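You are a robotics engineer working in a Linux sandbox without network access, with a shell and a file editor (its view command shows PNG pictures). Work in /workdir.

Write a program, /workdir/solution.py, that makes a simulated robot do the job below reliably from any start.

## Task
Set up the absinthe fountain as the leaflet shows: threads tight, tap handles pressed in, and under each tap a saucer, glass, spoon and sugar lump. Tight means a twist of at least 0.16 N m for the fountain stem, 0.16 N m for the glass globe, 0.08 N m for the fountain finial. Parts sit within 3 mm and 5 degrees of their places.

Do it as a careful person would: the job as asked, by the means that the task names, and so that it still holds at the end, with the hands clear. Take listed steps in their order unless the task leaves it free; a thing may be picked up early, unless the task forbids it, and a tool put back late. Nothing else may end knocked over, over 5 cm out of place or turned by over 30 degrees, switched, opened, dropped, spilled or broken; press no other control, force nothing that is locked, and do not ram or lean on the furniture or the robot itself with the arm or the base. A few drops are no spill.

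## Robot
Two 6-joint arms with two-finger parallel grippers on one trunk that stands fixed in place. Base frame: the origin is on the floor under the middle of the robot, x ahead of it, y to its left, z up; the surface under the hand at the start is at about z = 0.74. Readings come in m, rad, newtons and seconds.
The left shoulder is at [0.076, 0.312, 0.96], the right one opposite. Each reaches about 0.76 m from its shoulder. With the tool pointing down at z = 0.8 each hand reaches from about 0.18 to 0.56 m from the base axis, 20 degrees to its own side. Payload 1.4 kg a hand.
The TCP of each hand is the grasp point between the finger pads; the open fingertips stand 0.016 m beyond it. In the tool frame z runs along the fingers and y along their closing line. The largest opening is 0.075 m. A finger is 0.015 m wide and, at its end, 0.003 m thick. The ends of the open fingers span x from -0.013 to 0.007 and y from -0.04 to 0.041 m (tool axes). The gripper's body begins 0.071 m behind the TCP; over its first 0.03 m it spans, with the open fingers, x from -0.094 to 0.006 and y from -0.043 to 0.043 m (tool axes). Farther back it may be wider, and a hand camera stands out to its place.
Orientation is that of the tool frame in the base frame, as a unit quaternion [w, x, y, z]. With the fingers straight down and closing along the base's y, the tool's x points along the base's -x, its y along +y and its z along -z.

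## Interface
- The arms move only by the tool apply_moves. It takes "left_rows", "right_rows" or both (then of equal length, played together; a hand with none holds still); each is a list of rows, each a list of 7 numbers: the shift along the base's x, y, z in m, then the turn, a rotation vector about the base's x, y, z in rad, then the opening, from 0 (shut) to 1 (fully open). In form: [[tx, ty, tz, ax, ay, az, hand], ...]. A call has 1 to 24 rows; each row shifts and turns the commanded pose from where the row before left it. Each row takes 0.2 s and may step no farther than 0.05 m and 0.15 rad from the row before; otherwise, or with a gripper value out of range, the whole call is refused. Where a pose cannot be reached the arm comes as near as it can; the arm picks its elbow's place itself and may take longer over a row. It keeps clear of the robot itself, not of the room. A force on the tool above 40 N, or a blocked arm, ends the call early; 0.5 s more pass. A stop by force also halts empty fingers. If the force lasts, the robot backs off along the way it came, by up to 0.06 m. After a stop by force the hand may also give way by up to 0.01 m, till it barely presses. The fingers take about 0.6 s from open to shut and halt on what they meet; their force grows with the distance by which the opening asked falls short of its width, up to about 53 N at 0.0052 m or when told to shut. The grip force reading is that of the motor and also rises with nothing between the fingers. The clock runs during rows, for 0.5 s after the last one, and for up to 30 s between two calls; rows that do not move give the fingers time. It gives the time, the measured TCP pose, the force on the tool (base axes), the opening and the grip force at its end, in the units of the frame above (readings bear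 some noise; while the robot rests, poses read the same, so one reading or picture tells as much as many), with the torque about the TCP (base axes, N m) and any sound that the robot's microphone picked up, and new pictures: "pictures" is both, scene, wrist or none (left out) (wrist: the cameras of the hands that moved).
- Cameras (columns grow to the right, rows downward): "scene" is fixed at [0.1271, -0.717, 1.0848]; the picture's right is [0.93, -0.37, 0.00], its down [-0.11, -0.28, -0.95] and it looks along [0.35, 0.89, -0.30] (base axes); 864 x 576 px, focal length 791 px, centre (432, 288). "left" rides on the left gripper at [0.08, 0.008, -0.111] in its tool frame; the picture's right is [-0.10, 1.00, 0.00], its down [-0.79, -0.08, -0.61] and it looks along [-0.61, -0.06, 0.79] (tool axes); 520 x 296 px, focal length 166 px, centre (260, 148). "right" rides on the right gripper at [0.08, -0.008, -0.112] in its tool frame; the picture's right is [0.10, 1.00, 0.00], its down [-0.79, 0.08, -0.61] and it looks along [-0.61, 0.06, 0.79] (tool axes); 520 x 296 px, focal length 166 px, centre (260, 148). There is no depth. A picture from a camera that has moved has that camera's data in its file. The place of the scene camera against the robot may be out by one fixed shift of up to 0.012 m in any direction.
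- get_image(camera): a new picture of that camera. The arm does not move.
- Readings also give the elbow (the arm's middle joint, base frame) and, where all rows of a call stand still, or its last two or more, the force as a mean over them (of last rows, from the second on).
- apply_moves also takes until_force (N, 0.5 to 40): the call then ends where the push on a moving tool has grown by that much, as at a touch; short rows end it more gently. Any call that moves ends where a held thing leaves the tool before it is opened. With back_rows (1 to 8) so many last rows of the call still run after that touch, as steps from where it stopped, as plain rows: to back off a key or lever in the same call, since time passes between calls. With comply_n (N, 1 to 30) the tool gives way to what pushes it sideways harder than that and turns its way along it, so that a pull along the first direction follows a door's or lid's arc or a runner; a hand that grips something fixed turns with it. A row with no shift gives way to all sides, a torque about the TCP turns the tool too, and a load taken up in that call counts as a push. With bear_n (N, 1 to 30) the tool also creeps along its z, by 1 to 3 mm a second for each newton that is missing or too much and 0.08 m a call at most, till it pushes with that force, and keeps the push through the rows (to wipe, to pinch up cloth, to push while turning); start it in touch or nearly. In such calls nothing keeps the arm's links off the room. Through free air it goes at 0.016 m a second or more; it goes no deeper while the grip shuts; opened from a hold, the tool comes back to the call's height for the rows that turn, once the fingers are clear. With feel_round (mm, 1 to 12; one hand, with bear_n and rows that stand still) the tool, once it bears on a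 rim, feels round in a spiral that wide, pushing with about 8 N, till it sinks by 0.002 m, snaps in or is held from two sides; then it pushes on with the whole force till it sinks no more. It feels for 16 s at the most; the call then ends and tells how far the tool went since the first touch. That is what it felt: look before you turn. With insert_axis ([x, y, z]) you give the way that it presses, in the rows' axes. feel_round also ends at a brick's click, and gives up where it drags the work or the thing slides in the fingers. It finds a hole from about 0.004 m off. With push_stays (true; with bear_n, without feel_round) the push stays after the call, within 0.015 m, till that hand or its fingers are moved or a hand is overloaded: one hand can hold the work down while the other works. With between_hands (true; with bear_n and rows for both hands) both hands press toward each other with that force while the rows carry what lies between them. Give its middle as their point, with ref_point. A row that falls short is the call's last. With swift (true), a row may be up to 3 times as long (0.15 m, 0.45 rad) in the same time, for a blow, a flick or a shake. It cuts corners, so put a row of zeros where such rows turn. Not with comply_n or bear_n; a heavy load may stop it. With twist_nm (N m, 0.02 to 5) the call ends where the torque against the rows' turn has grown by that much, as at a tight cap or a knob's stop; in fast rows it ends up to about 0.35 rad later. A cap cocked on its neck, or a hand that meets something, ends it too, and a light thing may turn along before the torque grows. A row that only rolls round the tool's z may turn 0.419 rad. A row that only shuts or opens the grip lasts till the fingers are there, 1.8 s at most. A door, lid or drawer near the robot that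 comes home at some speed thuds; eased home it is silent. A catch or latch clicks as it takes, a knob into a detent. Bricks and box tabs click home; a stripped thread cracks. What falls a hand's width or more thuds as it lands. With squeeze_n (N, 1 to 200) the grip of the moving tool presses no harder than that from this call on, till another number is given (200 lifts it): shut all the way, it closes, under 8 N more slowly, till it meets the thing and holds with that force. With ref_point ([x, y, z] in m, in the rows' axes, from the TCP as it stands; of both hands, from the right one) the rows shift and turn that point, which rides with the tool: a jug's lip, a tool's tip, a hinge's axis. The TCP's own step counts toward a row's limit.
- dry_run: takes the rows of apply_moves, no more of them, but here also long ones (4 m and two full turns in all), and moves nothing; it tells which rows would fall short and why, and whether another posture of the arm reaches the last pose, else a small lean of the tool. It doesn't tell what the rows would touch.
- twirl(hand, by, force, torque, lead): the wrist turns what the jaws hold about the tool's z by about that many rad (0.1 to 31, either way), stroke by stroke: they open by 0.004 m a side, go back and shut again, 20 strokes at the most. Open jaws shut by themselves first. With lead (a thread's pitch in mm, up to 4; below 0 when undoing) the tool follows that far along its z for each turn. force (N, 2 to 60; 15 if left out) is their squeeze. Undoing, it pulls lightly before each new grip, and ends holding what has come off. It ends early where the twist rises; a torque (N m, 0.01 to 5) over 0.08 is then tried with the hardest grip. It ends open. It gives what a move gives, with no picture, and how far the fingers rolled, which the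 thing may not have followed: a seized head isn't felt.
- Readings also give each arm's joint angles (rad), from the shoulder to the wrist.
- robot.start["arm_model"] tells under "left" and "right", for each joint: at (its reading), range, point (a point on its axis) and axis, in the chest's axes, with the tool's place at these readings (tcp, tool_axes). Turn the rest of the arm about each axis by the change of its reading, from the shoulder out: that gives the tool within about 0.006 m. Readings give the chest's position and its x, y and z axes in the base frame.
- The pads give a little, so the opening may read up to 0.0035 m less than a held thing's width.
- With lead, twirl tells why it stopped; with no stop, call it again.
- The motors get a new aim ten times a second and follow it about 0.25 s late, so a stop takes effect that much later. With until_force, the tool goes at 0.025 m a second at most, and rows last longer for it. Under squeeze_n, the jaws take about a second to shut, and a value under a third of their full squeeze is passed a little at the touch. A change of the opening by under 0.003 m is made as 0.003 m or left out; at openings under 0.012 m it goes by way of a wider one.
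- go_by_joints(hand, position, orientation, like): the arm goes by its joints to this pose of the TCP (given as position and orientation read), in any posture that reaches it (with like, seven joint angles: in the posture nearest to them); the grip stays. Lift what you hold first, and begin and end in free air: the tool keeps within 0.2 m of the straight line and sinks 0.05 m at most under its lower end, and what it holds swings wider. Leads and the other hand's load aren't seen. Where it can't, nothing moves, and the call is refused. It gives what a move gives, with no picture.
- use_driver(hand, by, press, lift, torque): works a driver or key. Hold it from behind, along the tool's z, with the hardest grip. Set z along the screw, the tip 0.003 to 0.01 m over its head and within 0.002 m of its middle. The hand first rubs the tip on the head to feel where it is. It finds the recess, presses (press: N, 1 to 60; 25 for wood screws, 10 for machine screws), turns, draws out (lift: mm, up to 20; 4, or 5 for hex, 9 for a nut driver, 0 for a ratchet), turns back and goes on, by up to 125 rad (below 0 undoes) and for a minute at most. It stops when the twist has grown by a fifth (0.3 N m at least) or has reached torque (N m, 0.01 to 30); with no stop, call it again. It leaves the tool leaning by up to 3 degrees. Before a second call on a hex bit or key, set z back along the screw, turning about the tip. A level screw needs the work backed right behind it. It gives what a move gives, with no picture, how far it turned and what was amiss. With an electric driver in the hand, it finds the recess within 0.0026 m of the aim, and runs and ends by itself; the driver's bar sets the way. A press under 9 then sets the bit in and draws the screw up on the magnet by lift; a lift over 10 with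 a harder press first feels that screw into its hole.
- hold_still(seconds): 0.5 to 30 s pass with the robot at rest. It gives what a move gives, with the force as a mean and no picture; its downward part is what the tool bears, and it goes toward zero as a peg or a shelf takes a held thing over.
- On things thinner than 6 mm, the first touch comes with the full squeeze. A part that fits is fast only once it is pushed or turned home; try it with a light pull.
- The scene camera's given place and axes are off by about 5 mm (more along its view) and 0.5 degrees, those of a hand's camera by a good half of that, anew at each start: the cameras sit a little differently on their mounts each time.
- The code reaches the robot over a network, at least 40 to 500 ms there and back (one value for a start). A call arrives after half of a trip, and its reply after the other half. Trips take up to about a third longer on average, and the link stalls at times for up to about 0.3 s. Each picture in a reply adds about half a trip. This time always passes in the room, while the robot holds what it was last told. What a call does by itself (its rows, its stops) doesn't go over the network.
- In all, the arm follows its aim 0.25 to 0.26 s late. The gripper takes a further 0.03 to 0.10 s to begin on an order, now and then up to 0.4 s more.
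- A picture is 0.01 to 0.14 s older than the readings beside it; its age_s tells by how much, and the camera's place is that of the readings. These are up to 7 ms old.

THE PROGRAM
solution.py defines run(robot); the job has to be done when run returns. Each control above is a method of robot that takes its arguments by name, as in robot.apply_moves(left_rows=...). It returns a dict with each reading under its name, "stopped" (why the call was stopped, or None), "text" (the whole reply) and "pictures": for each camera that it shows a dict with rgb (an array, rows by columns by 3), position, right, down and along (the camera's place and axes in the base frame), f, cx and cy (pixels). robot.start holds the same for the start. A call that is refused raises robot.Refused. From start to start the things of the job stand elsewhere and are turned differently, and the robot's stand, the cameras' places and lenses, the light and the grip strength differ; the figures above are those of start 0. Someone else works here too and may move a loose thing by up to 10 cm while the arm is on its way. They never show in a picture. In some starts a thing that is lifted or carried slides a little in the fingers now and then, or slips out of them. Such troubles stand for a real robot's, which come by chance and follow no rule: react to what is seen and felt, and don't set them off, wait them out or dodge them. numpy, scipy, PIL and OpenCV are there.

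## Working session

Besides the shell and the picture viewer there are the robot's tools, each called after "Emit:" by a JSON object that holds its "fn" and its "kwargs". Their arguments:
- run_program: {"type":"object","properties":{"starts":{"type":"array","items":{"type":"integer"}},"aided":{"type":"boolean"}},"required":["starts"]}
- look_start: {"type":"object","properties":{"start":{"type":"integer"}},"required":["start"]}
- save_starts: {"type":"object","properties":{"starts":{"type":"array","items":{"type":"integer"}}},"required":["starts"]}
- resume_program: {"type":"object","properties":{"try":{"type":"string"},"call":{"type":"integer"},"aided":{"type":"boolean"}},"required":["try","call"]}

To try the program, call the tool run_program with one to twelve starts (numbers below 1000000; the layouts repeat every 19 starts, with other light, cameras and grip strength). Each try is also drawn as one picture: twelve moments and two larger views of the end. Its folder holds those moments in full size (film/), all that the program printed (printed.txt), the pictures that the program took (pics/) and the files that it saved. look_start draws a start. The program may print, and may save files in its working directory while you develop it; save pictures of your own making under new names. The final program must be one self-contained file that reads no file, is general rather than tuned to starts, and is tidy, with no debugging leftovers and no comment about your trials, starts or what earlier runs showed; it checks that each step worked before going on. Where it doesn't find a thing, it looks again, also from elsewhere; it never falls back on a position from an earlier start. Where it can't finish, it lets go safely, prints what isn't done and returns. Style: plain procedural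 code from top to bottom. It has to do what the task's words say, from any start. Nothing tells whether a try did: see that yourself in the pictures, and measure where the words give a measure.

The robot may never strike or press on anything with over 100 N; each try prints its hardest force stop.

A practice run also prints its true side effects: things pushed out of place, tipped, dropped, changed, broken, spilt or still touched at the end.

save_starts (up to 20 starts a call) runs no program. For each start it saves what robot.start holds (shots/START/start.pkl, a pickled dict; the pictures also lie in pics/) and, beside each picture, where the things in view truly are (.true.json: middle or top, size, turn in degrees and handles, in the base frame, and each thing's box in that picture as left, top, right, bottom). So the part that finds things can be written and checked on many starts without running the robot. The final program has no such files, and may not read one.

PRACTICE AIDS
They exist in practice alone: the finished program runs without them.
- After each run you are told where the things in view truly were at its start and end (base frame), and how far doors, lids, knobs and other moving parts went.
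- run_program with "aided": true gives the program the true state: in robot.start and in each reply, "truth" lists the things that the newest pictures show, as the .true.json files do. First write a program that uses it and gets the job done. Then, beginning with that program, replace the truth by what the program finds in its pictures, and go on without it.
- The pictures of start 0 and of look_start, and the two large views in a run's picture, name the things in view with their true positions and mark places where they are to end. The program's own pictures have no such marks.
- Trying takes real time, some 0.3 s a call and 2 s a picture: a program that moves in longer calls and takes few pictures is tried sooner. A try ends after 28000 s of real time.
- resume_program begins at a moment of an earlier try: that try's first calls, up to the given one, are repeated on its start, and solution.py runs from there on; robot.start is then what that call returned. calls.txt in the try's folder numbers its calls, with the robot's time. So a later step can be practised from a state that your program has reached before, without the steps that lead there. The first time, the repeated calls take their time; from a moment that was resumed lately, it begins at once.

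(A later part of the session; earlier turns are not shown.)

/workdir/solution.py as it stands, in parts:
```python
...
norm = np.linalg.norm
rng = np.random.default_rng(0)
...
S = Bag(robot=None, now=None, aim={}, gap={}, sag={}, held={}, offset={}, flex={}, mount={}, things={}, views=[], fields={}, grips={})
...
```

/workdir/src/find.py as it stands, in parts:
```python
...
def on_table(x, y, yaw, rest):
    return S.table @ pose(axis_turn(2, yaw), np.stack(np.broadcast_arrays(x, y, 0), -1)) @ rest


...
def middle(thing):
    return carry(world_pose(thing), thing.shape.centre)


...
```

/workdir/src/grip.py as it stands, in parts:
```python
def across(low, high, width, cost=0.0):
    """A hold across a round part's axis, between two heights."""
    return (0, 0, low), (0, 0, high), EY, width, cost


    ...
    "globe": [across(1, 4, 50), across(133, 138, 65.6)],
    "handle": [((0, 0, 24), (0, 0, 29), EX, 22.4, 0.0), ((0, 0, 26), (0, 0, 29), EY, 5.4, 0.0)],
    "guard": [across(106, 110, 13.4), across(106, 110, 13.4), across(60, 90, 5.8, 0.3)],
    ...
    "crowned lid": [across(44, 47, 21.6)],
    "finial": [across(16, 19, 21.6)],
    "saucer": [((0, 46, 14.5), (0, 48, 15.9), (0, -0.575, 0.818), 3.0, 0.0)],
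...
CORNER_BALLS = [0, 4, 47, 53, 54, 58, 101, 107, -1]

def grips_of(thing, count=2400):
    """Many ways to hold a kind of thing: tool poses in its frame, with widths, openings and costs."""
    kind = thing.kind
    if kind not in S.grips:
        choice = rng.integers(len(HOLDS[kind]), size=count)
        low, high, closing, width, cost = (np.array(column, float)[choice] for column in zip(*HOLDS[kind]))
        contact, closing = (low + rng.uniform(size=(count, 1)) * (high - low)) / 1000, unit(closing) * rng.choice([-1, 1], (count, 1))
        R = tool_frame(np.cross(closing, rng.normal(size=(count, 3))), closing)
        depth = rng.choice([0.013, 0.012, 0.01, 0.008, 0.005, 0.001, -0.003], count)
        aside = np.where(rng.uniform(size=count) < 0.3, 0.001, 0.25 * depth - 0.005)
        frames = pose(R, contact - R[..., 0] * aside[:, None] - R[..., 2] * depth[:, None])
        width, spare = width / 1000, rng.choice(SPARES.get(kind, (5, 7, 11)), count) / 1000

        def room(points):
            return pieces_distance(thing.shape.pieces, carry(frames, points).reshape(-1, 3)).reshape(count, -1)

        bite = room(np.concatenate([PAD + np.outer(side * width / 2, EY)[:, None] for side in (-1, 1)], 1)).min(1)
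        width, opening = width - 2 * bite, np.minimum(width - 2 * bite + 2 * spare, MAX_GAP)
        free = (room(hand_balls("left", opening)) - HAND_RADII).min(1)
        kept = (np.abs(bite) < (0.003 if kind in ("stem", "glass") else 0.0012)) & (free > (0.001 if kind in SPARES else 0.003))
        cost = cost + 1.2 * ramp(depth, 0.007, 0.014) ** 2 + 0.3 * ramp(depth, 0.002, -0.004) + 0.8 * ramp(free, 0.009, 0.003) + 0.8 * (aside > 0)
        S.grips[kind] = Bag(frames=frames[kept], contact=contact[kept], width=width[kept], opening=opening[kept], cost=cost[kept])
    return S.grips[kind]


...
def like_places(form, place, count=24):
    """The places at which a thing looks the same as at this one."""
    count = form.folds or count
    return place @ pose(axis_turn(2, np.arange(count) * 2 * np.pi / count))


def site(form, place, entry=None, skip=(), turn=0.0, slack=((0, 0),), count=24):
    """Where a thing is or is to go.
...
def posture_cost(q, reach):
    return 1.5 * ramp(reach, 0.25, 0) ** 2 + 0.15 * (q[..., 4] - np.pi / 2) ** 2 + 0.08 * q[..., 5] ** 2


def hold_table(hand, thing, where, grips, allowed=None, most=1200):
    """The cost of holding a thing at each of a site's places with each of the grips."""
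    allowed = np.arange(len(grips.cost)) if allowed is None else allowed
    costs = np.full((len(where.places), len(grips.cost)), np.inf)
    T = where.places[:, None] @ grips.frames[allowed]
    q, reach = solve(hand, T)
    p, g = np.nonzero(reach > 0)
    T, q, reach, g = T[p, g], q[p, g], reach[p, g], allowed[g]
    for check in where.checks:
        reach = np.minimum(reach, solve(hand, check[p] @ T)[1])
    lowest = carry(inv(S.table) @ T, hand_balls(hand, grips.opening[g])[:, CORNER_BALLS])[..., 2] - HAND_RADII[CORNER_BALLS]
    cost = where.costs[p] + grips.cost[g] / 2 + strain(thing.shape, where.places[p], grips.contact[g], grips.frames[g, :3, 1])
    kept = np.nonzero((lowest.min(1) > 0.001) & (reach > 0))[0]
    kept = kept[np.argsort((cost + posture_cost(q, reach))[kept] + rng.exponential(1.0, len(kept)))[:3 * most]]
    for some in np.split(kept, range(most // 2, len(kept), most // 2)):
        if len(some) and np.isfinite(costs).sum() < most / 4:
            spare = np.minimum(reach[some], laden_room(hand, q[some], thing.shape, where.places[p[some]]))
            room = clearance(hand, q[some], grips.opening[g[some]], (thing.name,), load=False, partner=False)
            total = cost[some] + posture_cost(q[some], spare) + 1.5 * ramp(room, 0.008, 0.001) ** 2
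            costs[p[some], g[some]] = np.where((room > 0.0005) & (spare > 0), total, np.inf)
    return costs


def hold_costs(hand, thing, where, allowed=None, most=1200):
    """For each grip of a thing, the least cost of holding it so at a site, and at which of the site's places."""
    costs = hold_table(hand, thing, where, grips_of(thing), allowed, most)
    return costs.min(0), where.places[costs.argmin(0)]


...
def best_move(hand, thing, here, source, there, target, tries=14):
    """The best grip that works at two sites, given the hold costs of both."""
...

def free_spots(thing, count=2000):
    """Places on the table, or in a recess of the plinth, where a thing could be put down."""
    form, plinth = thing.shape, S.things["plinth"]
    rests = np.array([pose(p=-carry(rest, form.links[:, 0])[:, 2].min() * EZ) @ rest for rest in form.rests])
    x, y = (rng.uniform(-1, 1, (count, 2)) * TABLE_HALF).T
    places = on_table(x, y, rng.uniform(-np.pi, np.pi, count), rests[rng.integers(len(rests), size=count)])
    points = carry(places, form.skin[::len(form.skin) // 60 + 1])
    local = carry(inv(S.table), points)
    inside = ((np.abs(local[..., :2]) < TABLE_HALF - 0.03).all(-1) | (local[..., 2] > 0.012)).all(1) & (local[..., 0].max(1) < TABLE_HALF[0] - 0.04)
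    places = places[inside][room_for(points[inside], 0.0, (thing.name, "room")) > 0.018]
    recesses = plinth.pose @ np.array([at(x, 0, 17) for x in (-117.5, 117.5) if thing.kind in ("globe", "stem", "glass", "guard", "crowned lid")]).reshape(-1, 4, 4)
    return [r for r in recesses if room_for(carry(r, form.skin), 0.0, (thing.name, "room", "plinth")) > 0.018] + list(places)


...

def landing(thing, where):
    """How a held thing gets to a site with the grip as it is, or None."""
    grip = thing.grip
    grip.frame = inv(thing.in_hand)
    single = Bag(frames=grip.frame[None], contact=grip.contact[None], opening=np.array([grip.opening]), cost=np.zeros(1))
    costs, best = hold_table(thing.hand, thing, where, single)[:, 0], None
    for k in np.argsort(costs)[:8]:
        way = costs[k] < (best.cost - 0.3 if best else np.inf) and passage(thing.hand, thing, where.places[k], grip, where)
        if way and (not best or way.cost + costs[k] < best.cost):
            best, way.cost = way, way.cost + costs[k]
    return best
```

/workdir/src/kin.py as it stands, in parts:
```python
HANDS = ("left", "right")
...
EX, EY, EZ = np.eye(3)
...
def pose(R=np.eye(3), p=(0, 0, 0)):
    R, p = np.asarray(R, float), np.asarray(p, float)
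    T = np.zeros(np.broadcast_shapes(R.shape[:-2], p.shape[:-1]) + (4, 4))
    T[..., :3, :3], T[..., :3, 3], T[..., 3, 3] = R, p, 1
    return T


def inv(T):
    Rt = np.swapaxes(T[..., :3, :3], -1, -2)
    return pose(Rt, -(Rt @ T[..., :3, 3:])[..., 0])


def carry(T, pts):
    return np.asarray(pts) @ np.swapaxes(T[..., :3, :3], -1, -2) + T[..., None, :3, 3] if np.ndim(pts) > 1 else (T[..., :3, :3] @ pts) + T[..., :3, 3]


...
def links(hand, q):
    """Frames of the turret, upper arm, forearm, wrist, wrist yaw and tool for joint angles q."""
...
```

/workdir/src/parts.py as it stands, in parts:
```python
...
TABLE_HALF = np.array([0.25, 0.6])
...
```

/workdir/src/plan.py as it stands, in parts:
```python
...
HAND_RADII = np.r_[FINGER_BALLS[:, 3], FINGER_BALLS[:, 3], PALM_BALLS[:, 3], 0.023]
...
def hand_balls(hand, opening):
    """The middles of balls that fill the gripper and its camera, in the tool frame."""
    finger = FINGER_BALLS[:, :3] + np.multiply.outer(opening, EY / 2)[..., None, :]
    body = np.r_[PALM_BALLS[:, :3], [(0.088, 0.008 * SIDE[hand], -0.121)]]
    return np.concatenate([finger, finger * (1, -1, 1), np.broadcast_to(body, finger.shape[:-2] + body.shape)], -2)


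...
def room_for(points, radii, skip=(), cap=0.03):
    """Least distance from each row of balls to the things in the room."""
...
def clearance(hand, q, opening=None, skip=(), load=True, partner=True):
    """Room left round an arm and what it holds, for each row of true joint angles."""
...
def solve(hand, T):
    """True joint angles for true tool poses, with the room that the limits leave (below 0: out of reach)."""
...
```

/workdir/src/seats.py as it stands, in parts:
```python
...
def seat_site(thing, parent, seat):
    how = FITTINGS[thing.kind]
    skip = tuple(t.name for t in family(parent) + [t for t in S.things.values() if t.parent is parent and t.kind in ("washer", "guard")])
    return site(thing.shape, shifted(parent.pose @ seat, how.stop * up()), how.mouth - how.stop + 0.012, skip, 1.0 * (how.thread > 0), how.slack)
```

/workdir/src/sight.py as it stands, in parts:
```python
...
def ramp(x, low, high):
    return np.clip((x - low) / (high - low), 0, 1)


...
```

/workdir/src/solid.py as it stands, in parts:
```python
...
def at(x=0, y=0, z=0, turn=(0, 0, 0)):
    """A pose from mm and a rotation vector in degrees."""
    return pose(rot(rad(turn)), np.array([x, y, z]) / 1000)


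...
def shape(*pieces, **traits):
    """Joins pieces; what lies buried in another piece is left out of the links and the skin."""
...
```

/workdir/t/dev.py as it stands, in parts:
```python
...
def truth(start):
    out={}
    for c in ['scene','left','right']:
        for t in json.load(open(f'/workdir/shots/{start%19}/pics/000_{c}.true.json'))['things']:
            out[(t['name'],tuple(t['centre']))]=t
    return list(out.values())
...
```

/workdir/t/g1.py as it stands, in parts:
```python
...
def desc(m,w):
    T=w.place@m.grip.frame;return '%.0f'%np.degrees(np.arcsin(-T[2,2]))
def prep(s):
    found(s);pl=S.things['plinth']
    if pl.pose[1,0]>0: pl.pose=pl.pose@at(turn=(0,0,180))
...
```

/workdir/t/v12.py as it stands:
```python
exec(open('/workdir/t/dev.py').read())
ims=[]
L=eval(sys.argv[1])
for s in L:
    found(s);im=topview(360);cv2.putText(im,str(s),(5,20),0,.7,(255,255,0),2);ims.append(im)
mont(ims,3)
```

```bash
cd /workdir; python3 - <<'E'
s=open('src/grip.py').read()
a=s.index("def free_spots(");b=s.index("def landing(")
s=s[:a]+'''def free_spots(thing, count=5000):
    """Places on the table, or in a recess of the plinth, where a thing could be put down."""
    form, plinth = thing.shape, S.things["plinth"]
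    rests = np.array([pose(p=-carry(rest, form.links[:, 0])[:, 2].min() * EZ) @ rest for rest in form.rests[:2]])
    x, y = (rng.uniform(-1, 1, (count, 2)) * TABLE_HALF).T
    places = on_table(x, y, rng.uniform(-np.pi, np.pi, count), rests[rng.integers(len(rests), size=count)])
    points = carry(places, form.skin[::len(form.skin) // 50 + 1])
    local = carry(inv(S.table), points)
    inside = ((np.abs(local[..., :2]) < TABLE_HALF - 0.025).all(-1) | (local[..., 2] > 0.012)).all(1) & (local[..., 0].max(1) < TABLE_HALF[0] - 0.04)
    places = places[inside][room_for(points[inside], 0.0, (thing.name, "room")) > 0.015]
    recesses = [plinth.pose @ at(x, 0, 17) for x in (-117.5, 117.5) if thing.kind in ("globe", "stem", "glass", "guard", "crowned lid")]
    return np.array([r for r in recesses if room_for(carry(r, form.skin), 0.0, (thing.name, "room", "plinth")) > 0.015] + list(places[:1000]))


def spot_site(thing, spot):
    return site(thing.shape, spot, 0.03, ("room", "plinth"), count=24)


def likely_grips(costs, count=60):
    return np.argsort(costs + rng.exponential(0.5, len(costs)))[:min(count, np.isfinite(costs).sum())]


def promise(thing, spots, holds, draws=50):
    """A quick guess at the cost of holding a thing at each of many spots with a grip that also works at another site."""
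    grips, result = grips_of(thing), np.full(len(spots), np.inf)
    spins = like_places(thing.shape, np.eye(4))
    for hand, (costs, _) in holds.items():
        if np.isfinite(costs).any():
            g = rng.choice(likely_grips(costs), (len(spots), draws))
            T = spots[:, None] @ spins[rng.integers(len(spins), size=g.shape)] @ grips.frames[g]
            q, reach = solve(hand, T)
            s, d = np.nonzero(reach > 0.05)
            cost = costs[g[s, d]] + posture_cost(q[s, d], reach[s, d]) + grips.cost[g[s, d]] / 2
            np.minimum.at(result, s, np.where(over_table(hand, T[s, d], grips.opening[g[s, d]]) > 0.001, cost, np.inf))
    return result


def link(thing, there, holds):
    """The hand that holds a thing best both at a site and at the one of the hold costs, with that cost and its hold costs there."""
    held = {hand: hold_costs(hand, thing, there, likely_grips(costs), 40) for hand, (costs, _) in holds.items()}
    hand = min(held, key=lambda hand: (held[hand][0] + holds[hand][0]).min())
    return Bag(hand=hand, held=held[hand], cost=(held[hand][0] + holds[hand][0]).min())


def plan_move(thing, goal, depth=1):
    """The next move that brings a thing to its goal: straight there, or to a free spot from which it gets on better."""
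    here = site(thing.shape, thing.pose, count=36)
    targets = {hand: hold_costs(hand, thing, goal) for hand in HANDS}
    moves = [best_move(hand, thing, here, hold_costs(hand, thing, here, np.nonzero(np.isfinite(target[0]))[0]), goal, target)
             for hand, target in targets.items()]
    best = min(filter(None, moves), key=lambda move: move.cost, default=None)
    limit = best.cost if best else np.inf
    if limit < 7:
        return best
    sources, spots = {hand: hold_costs(hand, thing, here) for hand in HANDS}, free_spots(thing)
    ahead, stops = promise(thing, spots, targets), []
    guesses = promise(thing, spots, sources) + ahead
    for k in np.argsort(guesses + rng.exponential(0.7, len(spots)))[:min(np.isfinite(guesses).sum(), 60)]:
        there = spot_site(thing, spots[k])
        first = link(thing, there, sources)
        last = link(thing, there, targets) if first.cost < np.inf else first
        stops += [(first.cost + last.cost, there, first, last)] * bool(last.cost < np.inf)
        if len(stops) == 16:
            break
    for cost, there, first, last in sorted(stops, key=lambda stop: stop[0]):
        move = 0.6 * cost + 3 < limit and best_move(first.hand, thing, here, sources[first.hand], there, first.held, 6)
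        onward = move and best_move(last.hand, thing, there, last.held, goal, targets[last.hand], 6)
        if onward and 0.6 * (move.cost + onward.cost) + 1.5 < limit:
            best, limit = move, 0.6 * (move.cost + onward.cost) + 1.5
    if best is None and depth and any(np.isfinite(costs).any() for costs, _ in sources.values()):
        for k in np.argsort(ahead + 2 * (spots[:, 2, 2] < 0.9) + 4 * norm(spots[:, :3, 3] - thing.pose[:3, 3], axis=1) + rng.exponential(0.5, len(spots)))[:4]:
            best = best or plan_move(thing, spot_site(thing, spots[k]), 0)
    return best


'''+s[b:]
s=s.replace('''    lowest = carry(inv(S.table) @ T, hand_balls(hand, grips.opening[g])[:, CORNER_BALLS])[..., 2] - HAND_RADII[CORNER_BALLS]
''','').replace("(lowest.min(1) > 0.001) & (reach > 0)","(over_table(hand, T, grips.opening[g]) > 0.001) & (reach > 0)")
s=s.replace('''def hold_table(''','''def over_table(hand, T, openings):
    return (carry(inv(S.table) @ T, hand_balls(hand, openings)[:, CORNER_BALLS])[..., 2] - HAND_RADII[CORNER_BALLS]).min(1)


def hold_table(''')
open('src/grip.py','w').write(s)
E
(python3 t/g1.py "[0,1,2,4,9,10]" stem > t/g_a.txt 2>&1 &) ; python3 t/g1.py "[11,12,13,14,15,16,17,18]" stem > t/g_b.txt 2>&1; sleep 20; cat t/g_?.txt; python3 t/v12.py "[4,9,10,14,6,18,16]"
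```

```text
 0 stem       1.0s l c3.0 z98 p44/42 @0.42,-0.26l => r c1.4 z95 p65/23 +0
 1 stem       0.8s l c2.0 z92 p67/71 @0.37,0.54l => l c1.5 z95 p62/24 +0
 2 stem       1.0s l c7.0 z39 p30/45 @0.37,-0.08l => r c1.6 z95 p65/22 +0
 4 stem       6.8s NONE
 9 stem       0.4s NONE
10 stem      25.2s NONE
11 stem       1.0s l c3.3 z87 p52/62 @0.45,-0.11l => r c1.7 z95 p61/22 +0
12 stem       1.5s l c2.5 z94 p62/20 @0.30,0.38u => l c1.0 z205 p80/80 +0
13 stem       2.3s l c1.2 z100 p56/56 @0.34,0.65l => l c2.1 z93 p63/25 +0
14 stem      18.9s NONE
15 stem       0.3s l c1.0 z205 p20/20 +0
16 stem       0.2s l c0.7 z204 p39/40 +0
17 stem       0.2s l c0.7 z205 p34/34 +0
18 stem       0.3s l c0.7 z204 p39/39 +0
```

View /workdir/t/a.png

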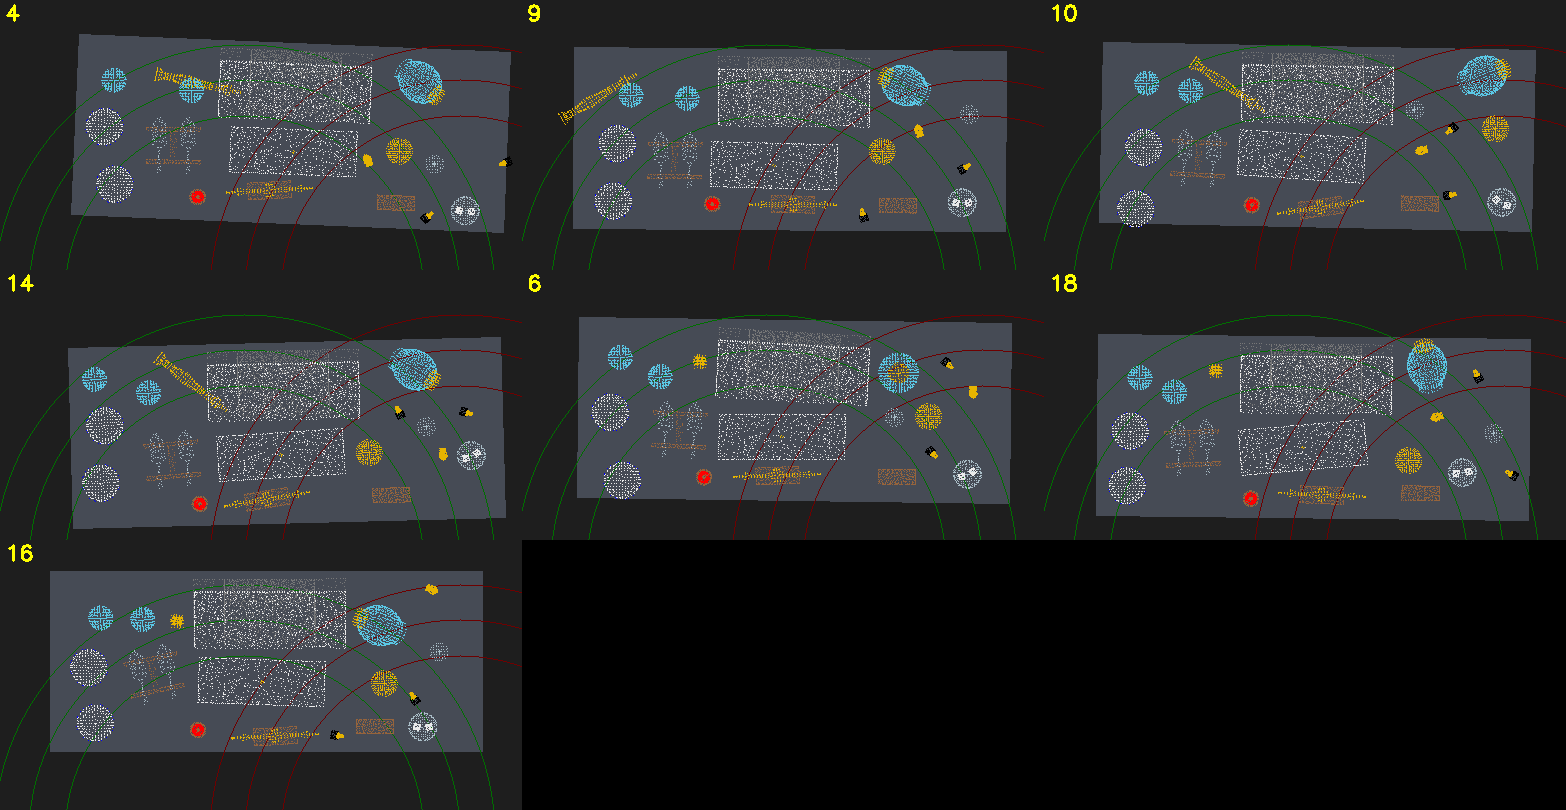

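```bash
cd /workdir; for a in "10 stem" "14 stem" "4 stem"; do echo == $a; python3 t/g2.py $a 4 source; done; for a in "6|handle 2" "18|handle 2" "16|finial"; do echo == $a; python3 t/g2.py "${a%|*}" "${a#*|}" 3 source; done
```

```text
== 10 stem
1117 grips
source left 2
   c3.1 [  0.   0. 156.] pitch 30 az -17 depth 12 reach 0.85 room 2.0 empty 1.0 all None lift 0
   c3.6 [  0.   0. 139.] pitch 26 az 1 depth 13 reach 0.78 room 0.6 empty 0.3 all None lift 0
source right 0
== 14 stem
1117 grips
source left 21
   c2.3 [  0.   0. 117.] pitch 60 az 26 depth 13 reach 1.00 room 6.6 empty None all None lift 0
   c2.3 [  0.   0. 121.] pitch 63 az 23 depth 13 reach 1.00 room 7.8 empty None all None lift 0
   c2.4 [  0.   0. 160.] pitch 74 az -67 depth 10 reach 0.34 room 6.1 empty None all None lift 0
   c2.5 [  0.   0. 161.] pitch 76 az -53 depth 12 reach 0.56 room 7.9 empty 1.3 all None lift 0
source right 0
== 4 stem
1117 grips
source left 14
   c2.3 [ 0.  0. 43.] pitch 46 az -14 depth 12 reach 0.33 room 5.2 empty 0.2 all None lift 0
   c2.3 [ 0.  0. 44.] pitch 46 az -16 depth 12 reach 0.26 room 4.9 empty 0.1 all None lift 0
   c2.4 [ 0.  0. 39.] pitch 45 az 1 depth 12 reach 0.67 room 6.2 empty 0.4 all None lift 0
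   c2.4 [ 0.  0. 39.] pitch 46 az -3 depth 12 reach 0.59 room 5.0 empty 0.2 all None lift 0
source right 0
== 6|handle 2
1621 grips
source left 0
source right 0
== 18|handle 2
1621 grips
source left 0
source right 0
== 16|finial
2400 grips
source left 0
source right 0
```

```bash
cd /workdir; cat > t/g4.py <<'E'
exec(open('/workdir/t/g1.py').read().split("if __name__")[0])
for s in (4,9,10,14,2):
    prep(s);t=S.things['stem'];L=S.things['leaflet']
    print(s,'tip,base in leaflet frame',(carry(inv(L.pose)@t.pose,np.array([[0,0,.24],[0,0,0]]))*1000).round().tolist(),'room',[(n,round(1000*room_for(carry(t.pose,t.shape.skin),0,[m for m in S.things if m!=n]))) for n in ('leaflet','glass 1','glass 2')])
    for n in ('glass 1','glass 2'):
        g=S.things.pop(n);t0=time.time();m=plan_move(t,seat_site(t,S.things['plinth'],at(z=20)),0);S.things[n]=g
        print('   without',n,m and 'c%.1f z%.0f p%s'%(m.cost,m.grip.contact[2]*1000,desc(m,m.start)),m and m.start.loaded[-1]*1000,'%.0fs'%(time.time()-t0))
for s,n in ((6,'handle 2'),(18,'handle 2'),(16,'finial')):
    prep(s);t=S.things[n];p=middle(t);print(s,n,p,'r',np.hypot(p[0]-.06,p[1]+.3),'axis',t.pose[:3,2],'height',carry(inv(S.table),p))
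    gr=grips_of(t);w=site(t.shape,t.pose,count=36);T=w.places[:,None]@gr.frames;q,r=solve('right',T);a,g=np.nonzero(r>0);o=over_table('right',T[a,g],gr.opening[g]);k=o.argmax()
    print('   reachable',len(a),'best over table %.1f'%(o[k]*1000),'pitch %.0f'%np.degrees(np.arcsin(-T[a[k],g[k],2,2])),(o>.001).sum())
    I=np.nonzero(o>0)[0]
    if len(I): print('   room',(1000*np.sort(clearance('right',q[a[I],g[I]],gr.opening[g[I]],(n,),partner=False))[-3:]),'up',np.sort(solve('right',w.checks[0][0]@T[a[I],g[I]])[1])[-3:])
E
python3 t/g4.py
```

```text
4 tip,base in leaflet frame [[70.0, 151.0, 16.0], [112.0, 387.0, 21.0]] room [('leaflet', 1), ('glass 1', 1), ('glass 2', 30)]
   without glass 1 c2.4 z100 p66 [ 0.273 -0.254 31.998] 2s
   without glass 2 None None 4s
9 tip,base in leaflet frame [[141.0, 439.0, 12.0], [15.0, 644.0, 15.0]] room [('leaflet', 30), ('glass 1', 3), ('glass 2', 30)]
   without glass 1 None None 1s
   without glass 2 None None 1s
10 tip,base in leaflet frame [[30.0, 147.0, 15.0], [162.0, 348.0, 18.0]] room [('leaflet', 0), ('glass 1', 30), ('glass 2', 30)]
   without glass 1 c3.4 z99 p56 [ 0.044 59.804  6.784] 2s
   without glass 2 None None 7s
14 tip,base in leaflet frame [[30.0, 160.0, 12.0], [181.0, 347.0, 17.0]] room [('leaflet', 0), ('glass 1', 30), ('glass 2', 30)]
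   without glass 1 None None 6s
   without glass 2 c3.1 z94 p63 [-47.853  82.952  30.734] 1s
2 tip,base in leaflet frame [[81.0, 142.0, 10.0], [97.0, 382.0, 22.0]] room [('leaflet', 0), ('glass 1', 6), ('glass 2', 30)]
   without glass 1 c3.1 z98 p69 [ 0.383 -0.209 31.997] 2s
   without glass 2 c6.3 z44 p41 [-16.122   0.966  27.257] 1s
6 handle 2 [ 0.619 -0.203  0.741] r 0.5673805791246856 axis [ 0.646  0.699 -0.307] height [ 0.136 -0.425  0.007]
   reachable 350 best over table -0.5 pitch 67 0
18 handle 2 [ 0.586 -0.224  0.739] r 0.531217331144783 axis [-0.86  -0.451 -0.24 ] height [ 0.148 -0.453  0.007]
   reachable 270 best over table 0.9 pitch 81 0
   room [-4.127 -1.442 -0.696] up [0.547 0.57  0.606]
16 finial [ 0.742 -0.221  0.741] r 0.6862786244004218 axis [-0.41  -0.912  0.018] height [ 0.199 -0.461  0.011]
   reachable 7716 best over table -1.9 pitch 56 0
```

```bash
cd /workdir; python3 - <<'E'
s=open('src/grip.py').read()
s=s.replace('''    "handle": [((0, 0, 24), (0, 0, 29), EX, 22.4, 0.0), ((0, 0, 26), (0, 0, 29), EY, 5.4, 0.0)],''','''    "handle": [((0, 0, 21), (0, 0, 29), EX, 21.6, 0.0), ((0, 0, 26), (0, 0, 29), EY, 5.4, 0.0), across(3, 7, 9, 2.0),
               ((0, 0, 17.5), (0, 0, 17.5), EZ, 35, 3.0)],''')
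s=s.replace('''"finial": [across(16, 19, 21.6)],''','''"finial": [across(16, 19, 21.6), across(16, 19, 21.6), ((0, 0, 16.5), (0, 0, 16.5), EZ, 33, 3.0)],''')
s=s.replace("aside = np.where(rng.uniform(size=count) < 0.3, 0.001, 0.25 * depth - 0.005)","aside = np.where(rng.uniform(size=count) < 0.35, rng.uniform(0.0, 0.003, count), 0.25 * depth - 0.005)")
s=s.replace("+ 0.8 * (aside > 0)","+ (0.5 + 300 * aside) * (aside > 0)")
s=s.replace("def grips_of(thing, count=2400):","def grips_of(thing, count=3600):")
open('src/grip.py','w').write(s)
E
python3 t/g1.py "[6,18,13,1,5]" handle; python3 t/g1.py "[16]" finial; python3 - <<'E'
exec(open('/workdir/t/g1.py').read().split("if __name__")[0])
prep(9);t=S.things['stem'];P=carry(t.pose,np.outer([0,.1,.2,.24],EZ));print(P,np.hypot(P[:,0]-.06,P[:,1]-.3))
print([x for x in truth(9) if 'stem' in x['name']])
for s in range(19):
    prep(s);t=S.things['stem'];P=carry(t.pose,np.outer([0,.24],EZ));print(s,np.hypot(P[:,0]-.06,P[:,1]-.3).round(2),end='; ')
E
```

```text
 6 handle 1   0.8s r c3.5 z23 p77/-3 +0
 6 handle 2   1.0s r c5.6 z21 p43/41 @0.36,-0.01l => l c4.1 z23 p78/-3 +0
18 handle 1   0.4s r c4.0 z26 p84/-8 +0
18 handle 2   0.3s NONE
13 handle 1   0.3s r c3.4 z23 p79/-3 +0
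13 handle 2   4.7s r c4.1 z24 p85/86 @0.37,-0.32l => r c4.1 z22 p89/89 @0.33,-0.15l => r c3.5 z22 p89/89 @0.23,0.02l => r c2.8 z22 p89/90 @0.37,-0.20l
 1 handle 1   0.2s l c3.6 z23 p78/-2 +0
 1 handle 2   0.6s r c3.0 z22 p88/88 @0.34,0.03l => l c3.2 z23 p78/-2 +0
 5 handle 1   1.0s r c2.8 z22 p90/89 @0.35,0.10l => l c3.3 z23 p78/-2 +0
 5 handle 2   0.9s r c4.5 z24 p81/80 @0.35,0.13l => l c3.3 z23 p77/-2 +0
16 finial     0.9s NONE
[[0.549 0.869 0.754]
 [0.601 0.783 0.752]
 [0.652 0.698 0.75 ]
 [0.673 0.663 0.749]] [0.75  0.725 0.714 0.713]
[{'name': 'fountain stem', 'centre': [0.616, 0.773, 0.755], 'size': [0.046, 0.046, 0.24], 'yaw': 31.0, 'tilt': 90, 'foot_top_z': [0.722, 0.788], 'box': [455, 200, 520, 218]}]
0 [0.49 0.73]; 1 [0.59 0.66]; 2 [0.65 0.51]; 3 [0.65 0.65]; 4 [0.66 0.56]; 5 [0.68 0.69]; 6 [0.59 0.6 ]; 7 [0.59 0.59]; 8 [0.73 0.56]; 9 [0.75 0.71]; 10 [0.7  0.52]; 11 [0.63 0.66]; 12 [0.61 0.55]; 13 [0.52 0.75]; 14 [0.63 0.43]; 15 [0.64 0.64]; 16 [0.62 0.63]; 17 [0.66 0.66]; 18 [0.58 0.58]; 
```

Emit:
{"fn": "look_start", "kwargs": {"start": 9}}

```text
clock: 0.0
left_position: [0.2556, 0.4756, 0.9609]
left_orientation: [0.0, 0.0, 1.0, 0.004]
left_force: [0.8, 0.1, 0.3]
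left_moment: [0.01, -0.01, -0.01]
left_finger_gap: 0.0749
left_grip_force: 0.0
left_joint angles: [-0.628, 0.093, 0.0, 1.803, 1.239, 1.578, -0.628]
left_elbow: [0.0961, 0.326, 1.223]
right_position: [0.2621, -0.0727, 0.9985]
right_orientation: [-0.002, 0.0, 1.0, 0.003]
right_force: [-0.4, 0.6, -1.0]
right_moment: [0.04, 0.01, -0.01]
right_finger_gap: 0.0749
right_grip_force: 0.1
right_joint angles: [0.744, 0.243, 0.0, 1.48, 1.417, 1.566, 0.744]
right_elbow: [0.121, -0.2429, 1.216]
chest position: [0.0, 0.0, 0.96]
chest axes: [[1.0, 0.0, 0.0], [0.0, 1.0, 0.0], [0.0, 0.0, 1.0]]
pictures: runs/023_start9/pics/000_scene.png, runs/023_start9/pics/000_right.png, runs/023_start9/pics/000_left.png
```

```bash
cd /workdir; cat > t/g4.py <<'E'
exec(open('/workdir/t/g1.py').read().split("if __name__")[0])
for s,n in ((18,'handle 2'),(16,'finial'),(13,'handle 2')):
    prep(s);t=S.things[n];p=middle(t);print(s,n,p,'r',np.hypot(p[0]-.06,p[1]+.3),'axis',t.pose[:3,2],'x',t.pose[:3,0],'height',carry(inv(S.table),p),'low',carry(inv(S.table)@t.pose,t.shape.skin)[:,2].min())
    del S.things['globe']
    gr=grips_of(t);w=site(t.shape,t.pose,count=36);T=w.places[:,None]@gr.frames;q,r=solve('right',T);a,g=np.nonzero(r>0);o=over_table('right',T[a,g],gr.opening[g])
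    for wd in np.unique(gr.width.round(3)):
        I=np.nonzero(gr.width[g].round(3)==wd)[0]
        if len(I): k=I[o[I].argmax()];print('   width',wd,'reachable',len(I),'best over table %.1f'%(o[k]*1000),'pitch %.0f'%np.degrees(np.arcsin(-T[a[k],g[k],2,2])),'closing tilt %.0f'%np.degrees(np.arcsin(T[a[k],g[k],2,1])),(o[I]>.001).sum(),'room %.1f'%(1000*clearance('right',q[a[k],g[k]],gr.opening[g[k]],(n,),partner=False)[0]))
E
python3 t/g4.py; python3 t/v12.py "[13]"
```

```text
18 handle 2 [ 0.586 -0.224  0.739] r 0.531217331144783 axis [-0.86  -0.451 -0.24 ] x [ 0.467 -0.884 -0.012] height [ 0.148 -0.453  0.007] low -0.0005744480493466309
   width 0.005 reachable 3 best over table -48.3 pitch 0 closing tilt 76 0 room -64.6
   width 0.006 reachable 2 best over table -40.8 pitch -3 closing tilt -76 0 room -58.6
   width 0.007 reachable 6 best over table -34.9 pitch 0 closing tilt -76 0 room -42.9
   width 0.008 reachable 2 best over table -36.8 pitch -1 closing tilt -76 0 room -49.0
   width 0.009 reachable 30 best over table -28.7 pitch -0 closing tilt -76 0 room -36.6
   width 0.01 reachable 1 best over table -37.8 pitch -4 closing tilt -76 0 room -59.0
   width 0.011 reachable 8 best over table -31.6 pitch -1 closing tilt -76 0 room -42.7
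   width 0.022 reachable 191 best over table 1.4 pitch 81 closing tilt 1 1 room -13.0
   width 0.035 reachable 551 best over table -2.5 pitch 76 closing tilt -14 0 room -2.5
16 finial [ 0.742 -0.221  0.741] r 0.6862786244004218 axis [-0.41  -0.912  0.018] x [-0.023 -0.009 -1.   ] height [ 0.199 -0.461  0.011] low 0.00032519620606059896
   width 0.022 reachable 8008 best over table -0.9 pitch 47 closing tilt -29 0 room -0.9
   width 0.033 reachable 2960 best over table -6.5 pitch 36 closing tilt -1 0 room -6.5
13 handle 2 [ 0.228 -0.175  0.746] r 0.2097867056428718 axis [ 0.869 -0.405 -0.285] x [ 0.421  0.907 -0.005] height [-0.206 -0.395  0.008] low 0.00018870106648803155
   width 0.005 reachable 14 best over table -31.5 pitch 13 closing tilt -73 0 room -67.6
   width 0.006 reachable 4 best over table -25.2 pitch 13 closing tilt -73 0 room -59.4
   width 0.007 reachable 10 best over table -16.4 pitch 17 closing tilt -73 0 room -67.6
   width 0.008 reachable 11 best over table -3.3 pitch 16 closing tilt 73 0 room -116.0
   width 0.009 reachable 160 best over table -1.4 pitch 16 closing tilt 73 0 room -118.2
   width 0.01 reachable 43 best over table -6.0 pitch 15 closing tilt 73 0 room -100.2
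   width 0.011 reachable 46 best over table -8.2 pitch 16 closing tilt 73 0 room -101.5
   width 0.022 reachable 631 best over table 3.0 pitch 88 closing tilt 0 27 room -4.5
   width 0.035 reachable 460 best over table -2.1 pitch 73 closing tilt 17 0 room -2.1
```

```bash
cd /workdir; cat > t/g4.py <<'E'
exec(open('/workdir/t/g1.py').read().split("if __name__")[0])
for s,n in ((18,'handle 2'),(13,'handle 2')):
    prep(s);t=S.things[n];del S.things['globe']
    gr=grips_of(t);w=site(t.shape,t.pose,count=36);I=np.nonzero(np.abs(gr.width-.0216)<.001)[0];print(len(I))
    T=w.places[:,None]@gr.frames[I];q,r=solve('right',T);T=T.reshape(-1,4,4);q=q.reshape(-1,6);r=r.ravel();g=np.tile(I,2);o=over_table('right',T,gr.opening[g])
    for k in np.argsort(-o)[:400:25]:
        room={m:round(1000*clearance('right',q[k],gr.opening[g[k]],[x for x in S.things if x!=m],partner=False)[0]) for m in S.things if m!=n}
        print('o %.1f pitch %.0f az %.0f reach %.2f'%(o[k]*1000,np.degrees(np.arcsin(-T[k,2,2])),np.degrees(np.arctan2(T[k,1,2],T[k,0,2])),r[k]),np.degrees(q[k]).round(),{m:v for m,v in room.items() if v<0 and r[k]>0})
E
python3 t/g4.py
```

```text
900
o 2.3 pitch 89 az 160 reach -2.80 [  9.  87.  14.  80.  90. -18.] {}
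o 0.3 pitch 58 az 29 reach 1.00 [  5.  52.  87.  11.  78. -19.] {}
o -0.4 pitch 45 az -153 reach -11.57 [ 11.  91.  14. 119. 102. 167.] {}
o -0.9 pitch 58 az 29 reach 1.00 [  5.  52.  87.  12.  78. -19.] {'room': -1}
o -1.5 pitch 68 az 30 reach 0.88 [  7.  58.  71.  30.  82. -20.] {'room': -2}
o -2.1 pitch 73 az -155 reach -1.41 [  8.  87.  14.  95.  95. 161.] {}
o -2.8 pitch 46 az 29 reach 1.00 [  4.  49. 102. -12.  73. -17.] {'room': -3}
o -3.5 pitch 86 az 38 reach -1.28 [  9.  87.  14.  76.  88. -19.] {}
o -4.0 pitch 39 az 28 reach 1.00 [  3.  49. 108. -25.  70. -16.] {'room': -4}
o -4.7 pitch 63 az 29 reach 1.00 [  6.  55.  80.  20.  80. -19.] {'room': -5}
o -5.6 pitch 88 az -174 reach -0.79 [  6.  66.  58.  58.  90. 159.] {}
o -6.3 pitch 74 az -155 reach -7.64 [ 11.  90.  14.  92.  94. -17.] {}
o -7.1 pitch 38 az 28 reach 0.99 [  2.  48. 110. -28.  70. -16.] {'guard': -1, 'room': -7}
o -8.8 pitch 69 az 30 reach 0.82 [  7.  61.  68.  32.  82. -20.] {'room': -9}
o -9.9 pitch 63 az 29 reach 0.98 [  6.  58.  77.  20.  80. -19.] {'room': -10}
o -11.0 pitch 77 az -155 reach -6.44 [ 10.  90.  14.  89.  93. -17.] {}
900
o 3.0 pitch 88 az 164 reach 0.12 [  45.   12.  152.   17.   88. -110.] {'plinth': -4, 'leaflet': -4, 'saucer 1': -4, 'saucer 2': -4, 'holder': -4, 'bar': -4, 'bar stand': -4, 'rack': -4, 'washer': -4, 'washer stand': -4, 'lid': -4, 'stem': -4, 'dish': -4, 'finial': -4, 'handle 1': -4, 'spoon 1': -4, 'spoon 2': -4, 'glass 1': -4, 'glass 2': -4, 'guard': -4, 'sugar 1': -4, 'sugar 2': -4, 'room': -4}
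o 1.2 pitch 82 az -27 reach 0.25 [  52.   13.  155.   10.   98. -103.] {'plinth': -15, 'leaflet': -15, 'saucer 1': -15, 'saucer 2': -15, 'holder': -15, 'bar': -15, 'bar stand': -15, 'rack': -15, 'washer': -15, 'washer stand': -15, 'lid': -15, 'stem': -15, 'dish': -15, 'finial': -15, 'handle 1': -15, 'spoon 1': -15, 'spoon 2': -15, 'glass 1': -15, 'glass 2': -15, 'guard': -15, 'sugar 1': -15, 'sugar 2': -15, 'room': -15}
o 0.4 pitch 65 az 156 reach 0.83 [ 16.  36. 125.  38.  74.  38.] {}
o -0.1 pitch 56 az 156 reach -0.37 [  22.   28.  132.   45.   66. -139.] {}
o -0.7 pitch 85 az 159 reach 0.58 [ 24.  22. 140.  22.  87.  48.] {'room': -1}
o -1.2 pitch 62 az 156 reach -0.28 [  26.   23.  137.   38.   69. -133.] {}
o -1.9 pitch 45 az 155 reach -0.53 [  17.   38.  122.   57.   62. -148.] {}
o -2.8 pitch 73 az 156 reach 0.75 [ 17.  31. 130.  31.  79.  41.] {'room': -3}
o -3.3 pitch 60 az -25 reach 0.32 [ 72.  27. 155.   3. 120. -82.] {'plinth': -55, 'leaflet': -55, 'saucer 1': -55, 'saucer 2': -55, 'holder': -55, 'bar': -55, 'bar stand': -55, 'rack': -55, 'washer': -55, 'washer stand': -55, 'lid': -55, 'stem': -55, 'dish': -55, 'finial': -55, 'handle 1': -55, 'spoon 1': -55, 'spoon 2': -55, 'glass 1': -55, 'glass 2': -55, 'guard': -55, 'sugar 1': -55, 'sugar 2': -55, 'room': -55}
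o -4.1 pitch 82 az 157 reach 0.63 [ 21.  25. 137.  24.  84.  46.] {'room': -4}
o -4.9 pitch 43 az 155 reach -0.56 [  16.   40.  121.   58.   61. -149.] {}
o -5.6 pitch 79 az 157 reach 0.64 [ 21.  27. 136.  25.  82.  46.] {'room': -6}
o -6.5 pitch 55 az 156 reach 0.76 [ 13.  46. 117.  46.  70.  32.] {'dish': -1, 'handle 1': -8, 'room': -6}
o -7.9 pitch 80 az 157 reach 0.67 [ 20.  28. 135.  25.  83.  44.] {'room': -8}
o -8.9 pitch 59 az 156 reach -0.32 [  24.   27.  135.   40.   68. -136.] {}
o -10.1 pitch 81 az 157 reach 0.00 [  39.   17.  149.   18.   82. -117.] {'room': -10}
```

```bash
cd /workdir; python3 - <<'E'
s=open('src/grip.py').read()
s=s.replace('''    "handle": [((0, 0, 21), (0, 0, 29), EX, 21.6, 0.0), ((0, 0, 26), (0, 0, 29), EY, 5.4, 0.0), across(3, 7, 9, 2.0),
               ((0, 0, 17.5), (0, 0, 17.5), EZ, 35, 3.0)],''','''    "handle": [((0, y, 20), (0, y, 28), EX, 21.6, 0.0) for y in (-2, 2)] + [((0, 0, 26), (0, 0, 29), EY, 5.4, 0.0), across(3, 7, 9, 2.0)],''')
s=s.replace('''"finial": [across(16, 19, 21.6), across(16, 19, 21.6), ((0, 0, 16.5), (0, 0, 16.5), EZ, 33, 3.0)],''','''"finial": [across(16, 19, 21.6)],''')
s=s.replace("rng.choice([0.013, 0.012, 0.01, 0.008, 0.005, 0.001, -0.003], count)","rng.choice([0.0145, 0.013, 0.012, 0.01, 0.008, 0.005, 0.001, -0.003], count)")
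s=s.replace("1.2 * ramp(depth, 0.007, 0.014) ** 2","4 * ramp(depth, 0.007, 0.016) ** 3")
s=s.replace("grips.opening[g]) > 0.001) & (reach > 0)","grips.opening[g]) > 0) & (reach > 0)").replace("grips.opening[g[s, d]]) > 0.001","grips.opening[g[s, d]]) > 0")
s=s.replace("np.where((room > 0.0005) & (spare > 0)","np.where((room > 0) & (spare > 0)").replace("1.5 * ramp(room, 0.008, 0.001) ** 2","2 * ramp(room, 0.008, 0) ** 3")
s=s.replace("SPARES.get(kind, (5, 7, 11))","SPARES.get(kind, (3.5, 5, 7, 7, 11))")
open('src/grip.py','w').write(s)
E
(python3 t/g1.py "[6,18,13,1,5]" handle >t/g_a.txt &); python3 t/g1.py "[16]" finial;  python3 t/g1.py "[16,11,1,0]" sugar; cat t/g_a.txt
```

```text
16 finial     2.0s r c8.5 z18 p36/48 @0.43,-0.22u => r c0.5 z16 p88/87 +0
16 sugar 1    1.0s r c2.8 z12 p42/41 +0
16 sugar 2    2.0s l c2.2 z12 p66/66 @0.34,0.75u => l c4.8 z12 p70/67 +1
11 sugar 1    1.0s r c2.8 z11 p46/46 +0
11 sugar 2    3.9s r c2.9 z12 p50/49 @0.66,-0.03u => r c2.3 z12 p48/48 @0.40,0.03u => l c4.9 z12 p73/70 +1
 1 sugar 1    0.9s r c3.0 z12 p41/40 +0
 1 sugar 2    2.0s l c2.7 z12 p41/40 @0.36,0.51u => l c3.7 z12 p71/69 +1
 0 sugar 1    0.8s r c2.9 z12 p40/40 +0
 0 sugar 2    4.7s r c1.3 z11 p89/89 @0.44,-0.12u => l c5.6 z12 p54/53 +1
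 6 handle 1   0.6s r c2.2 z26 p78/-4 +0
 6 handle 2   1.0s r c3.5 z21 p65/62 @0.38,-0.01l => l c2.9 z20 p70/5 +0
18 handle 1   0.1s r c2.7 z24 p85/-9 +0
18 handle 2   0.7s r c3.5 z22 p70/68 @0.25,0.12l => l c2.5 z20 p70/6 +0
13 handle 1   0.2s r c2.0 z20 p70/6 +0
13 handle 2   1.0s r c2.6 z21 p85/86 @0.27,0.11l => l c2.4 z20 p69/6 +0
 1 handle 1   0.2s l c2.2 z20 p70/6 +0
 1 handle 2   0.9s r c2.6 z21 p86/86 @0.33,0.03l => l c2.2 z23 p81/-6 +0
 5 handle 1   1.1s r c2.7 z26 p85/85 @0.39,-0.26l => r c1.7 z21 p87/-11 +0
 5 handle 2   1.0s r c1.8 z21 p85/86 @0.35,0.06l => l c2.5 z23 p81/-6 +0
```

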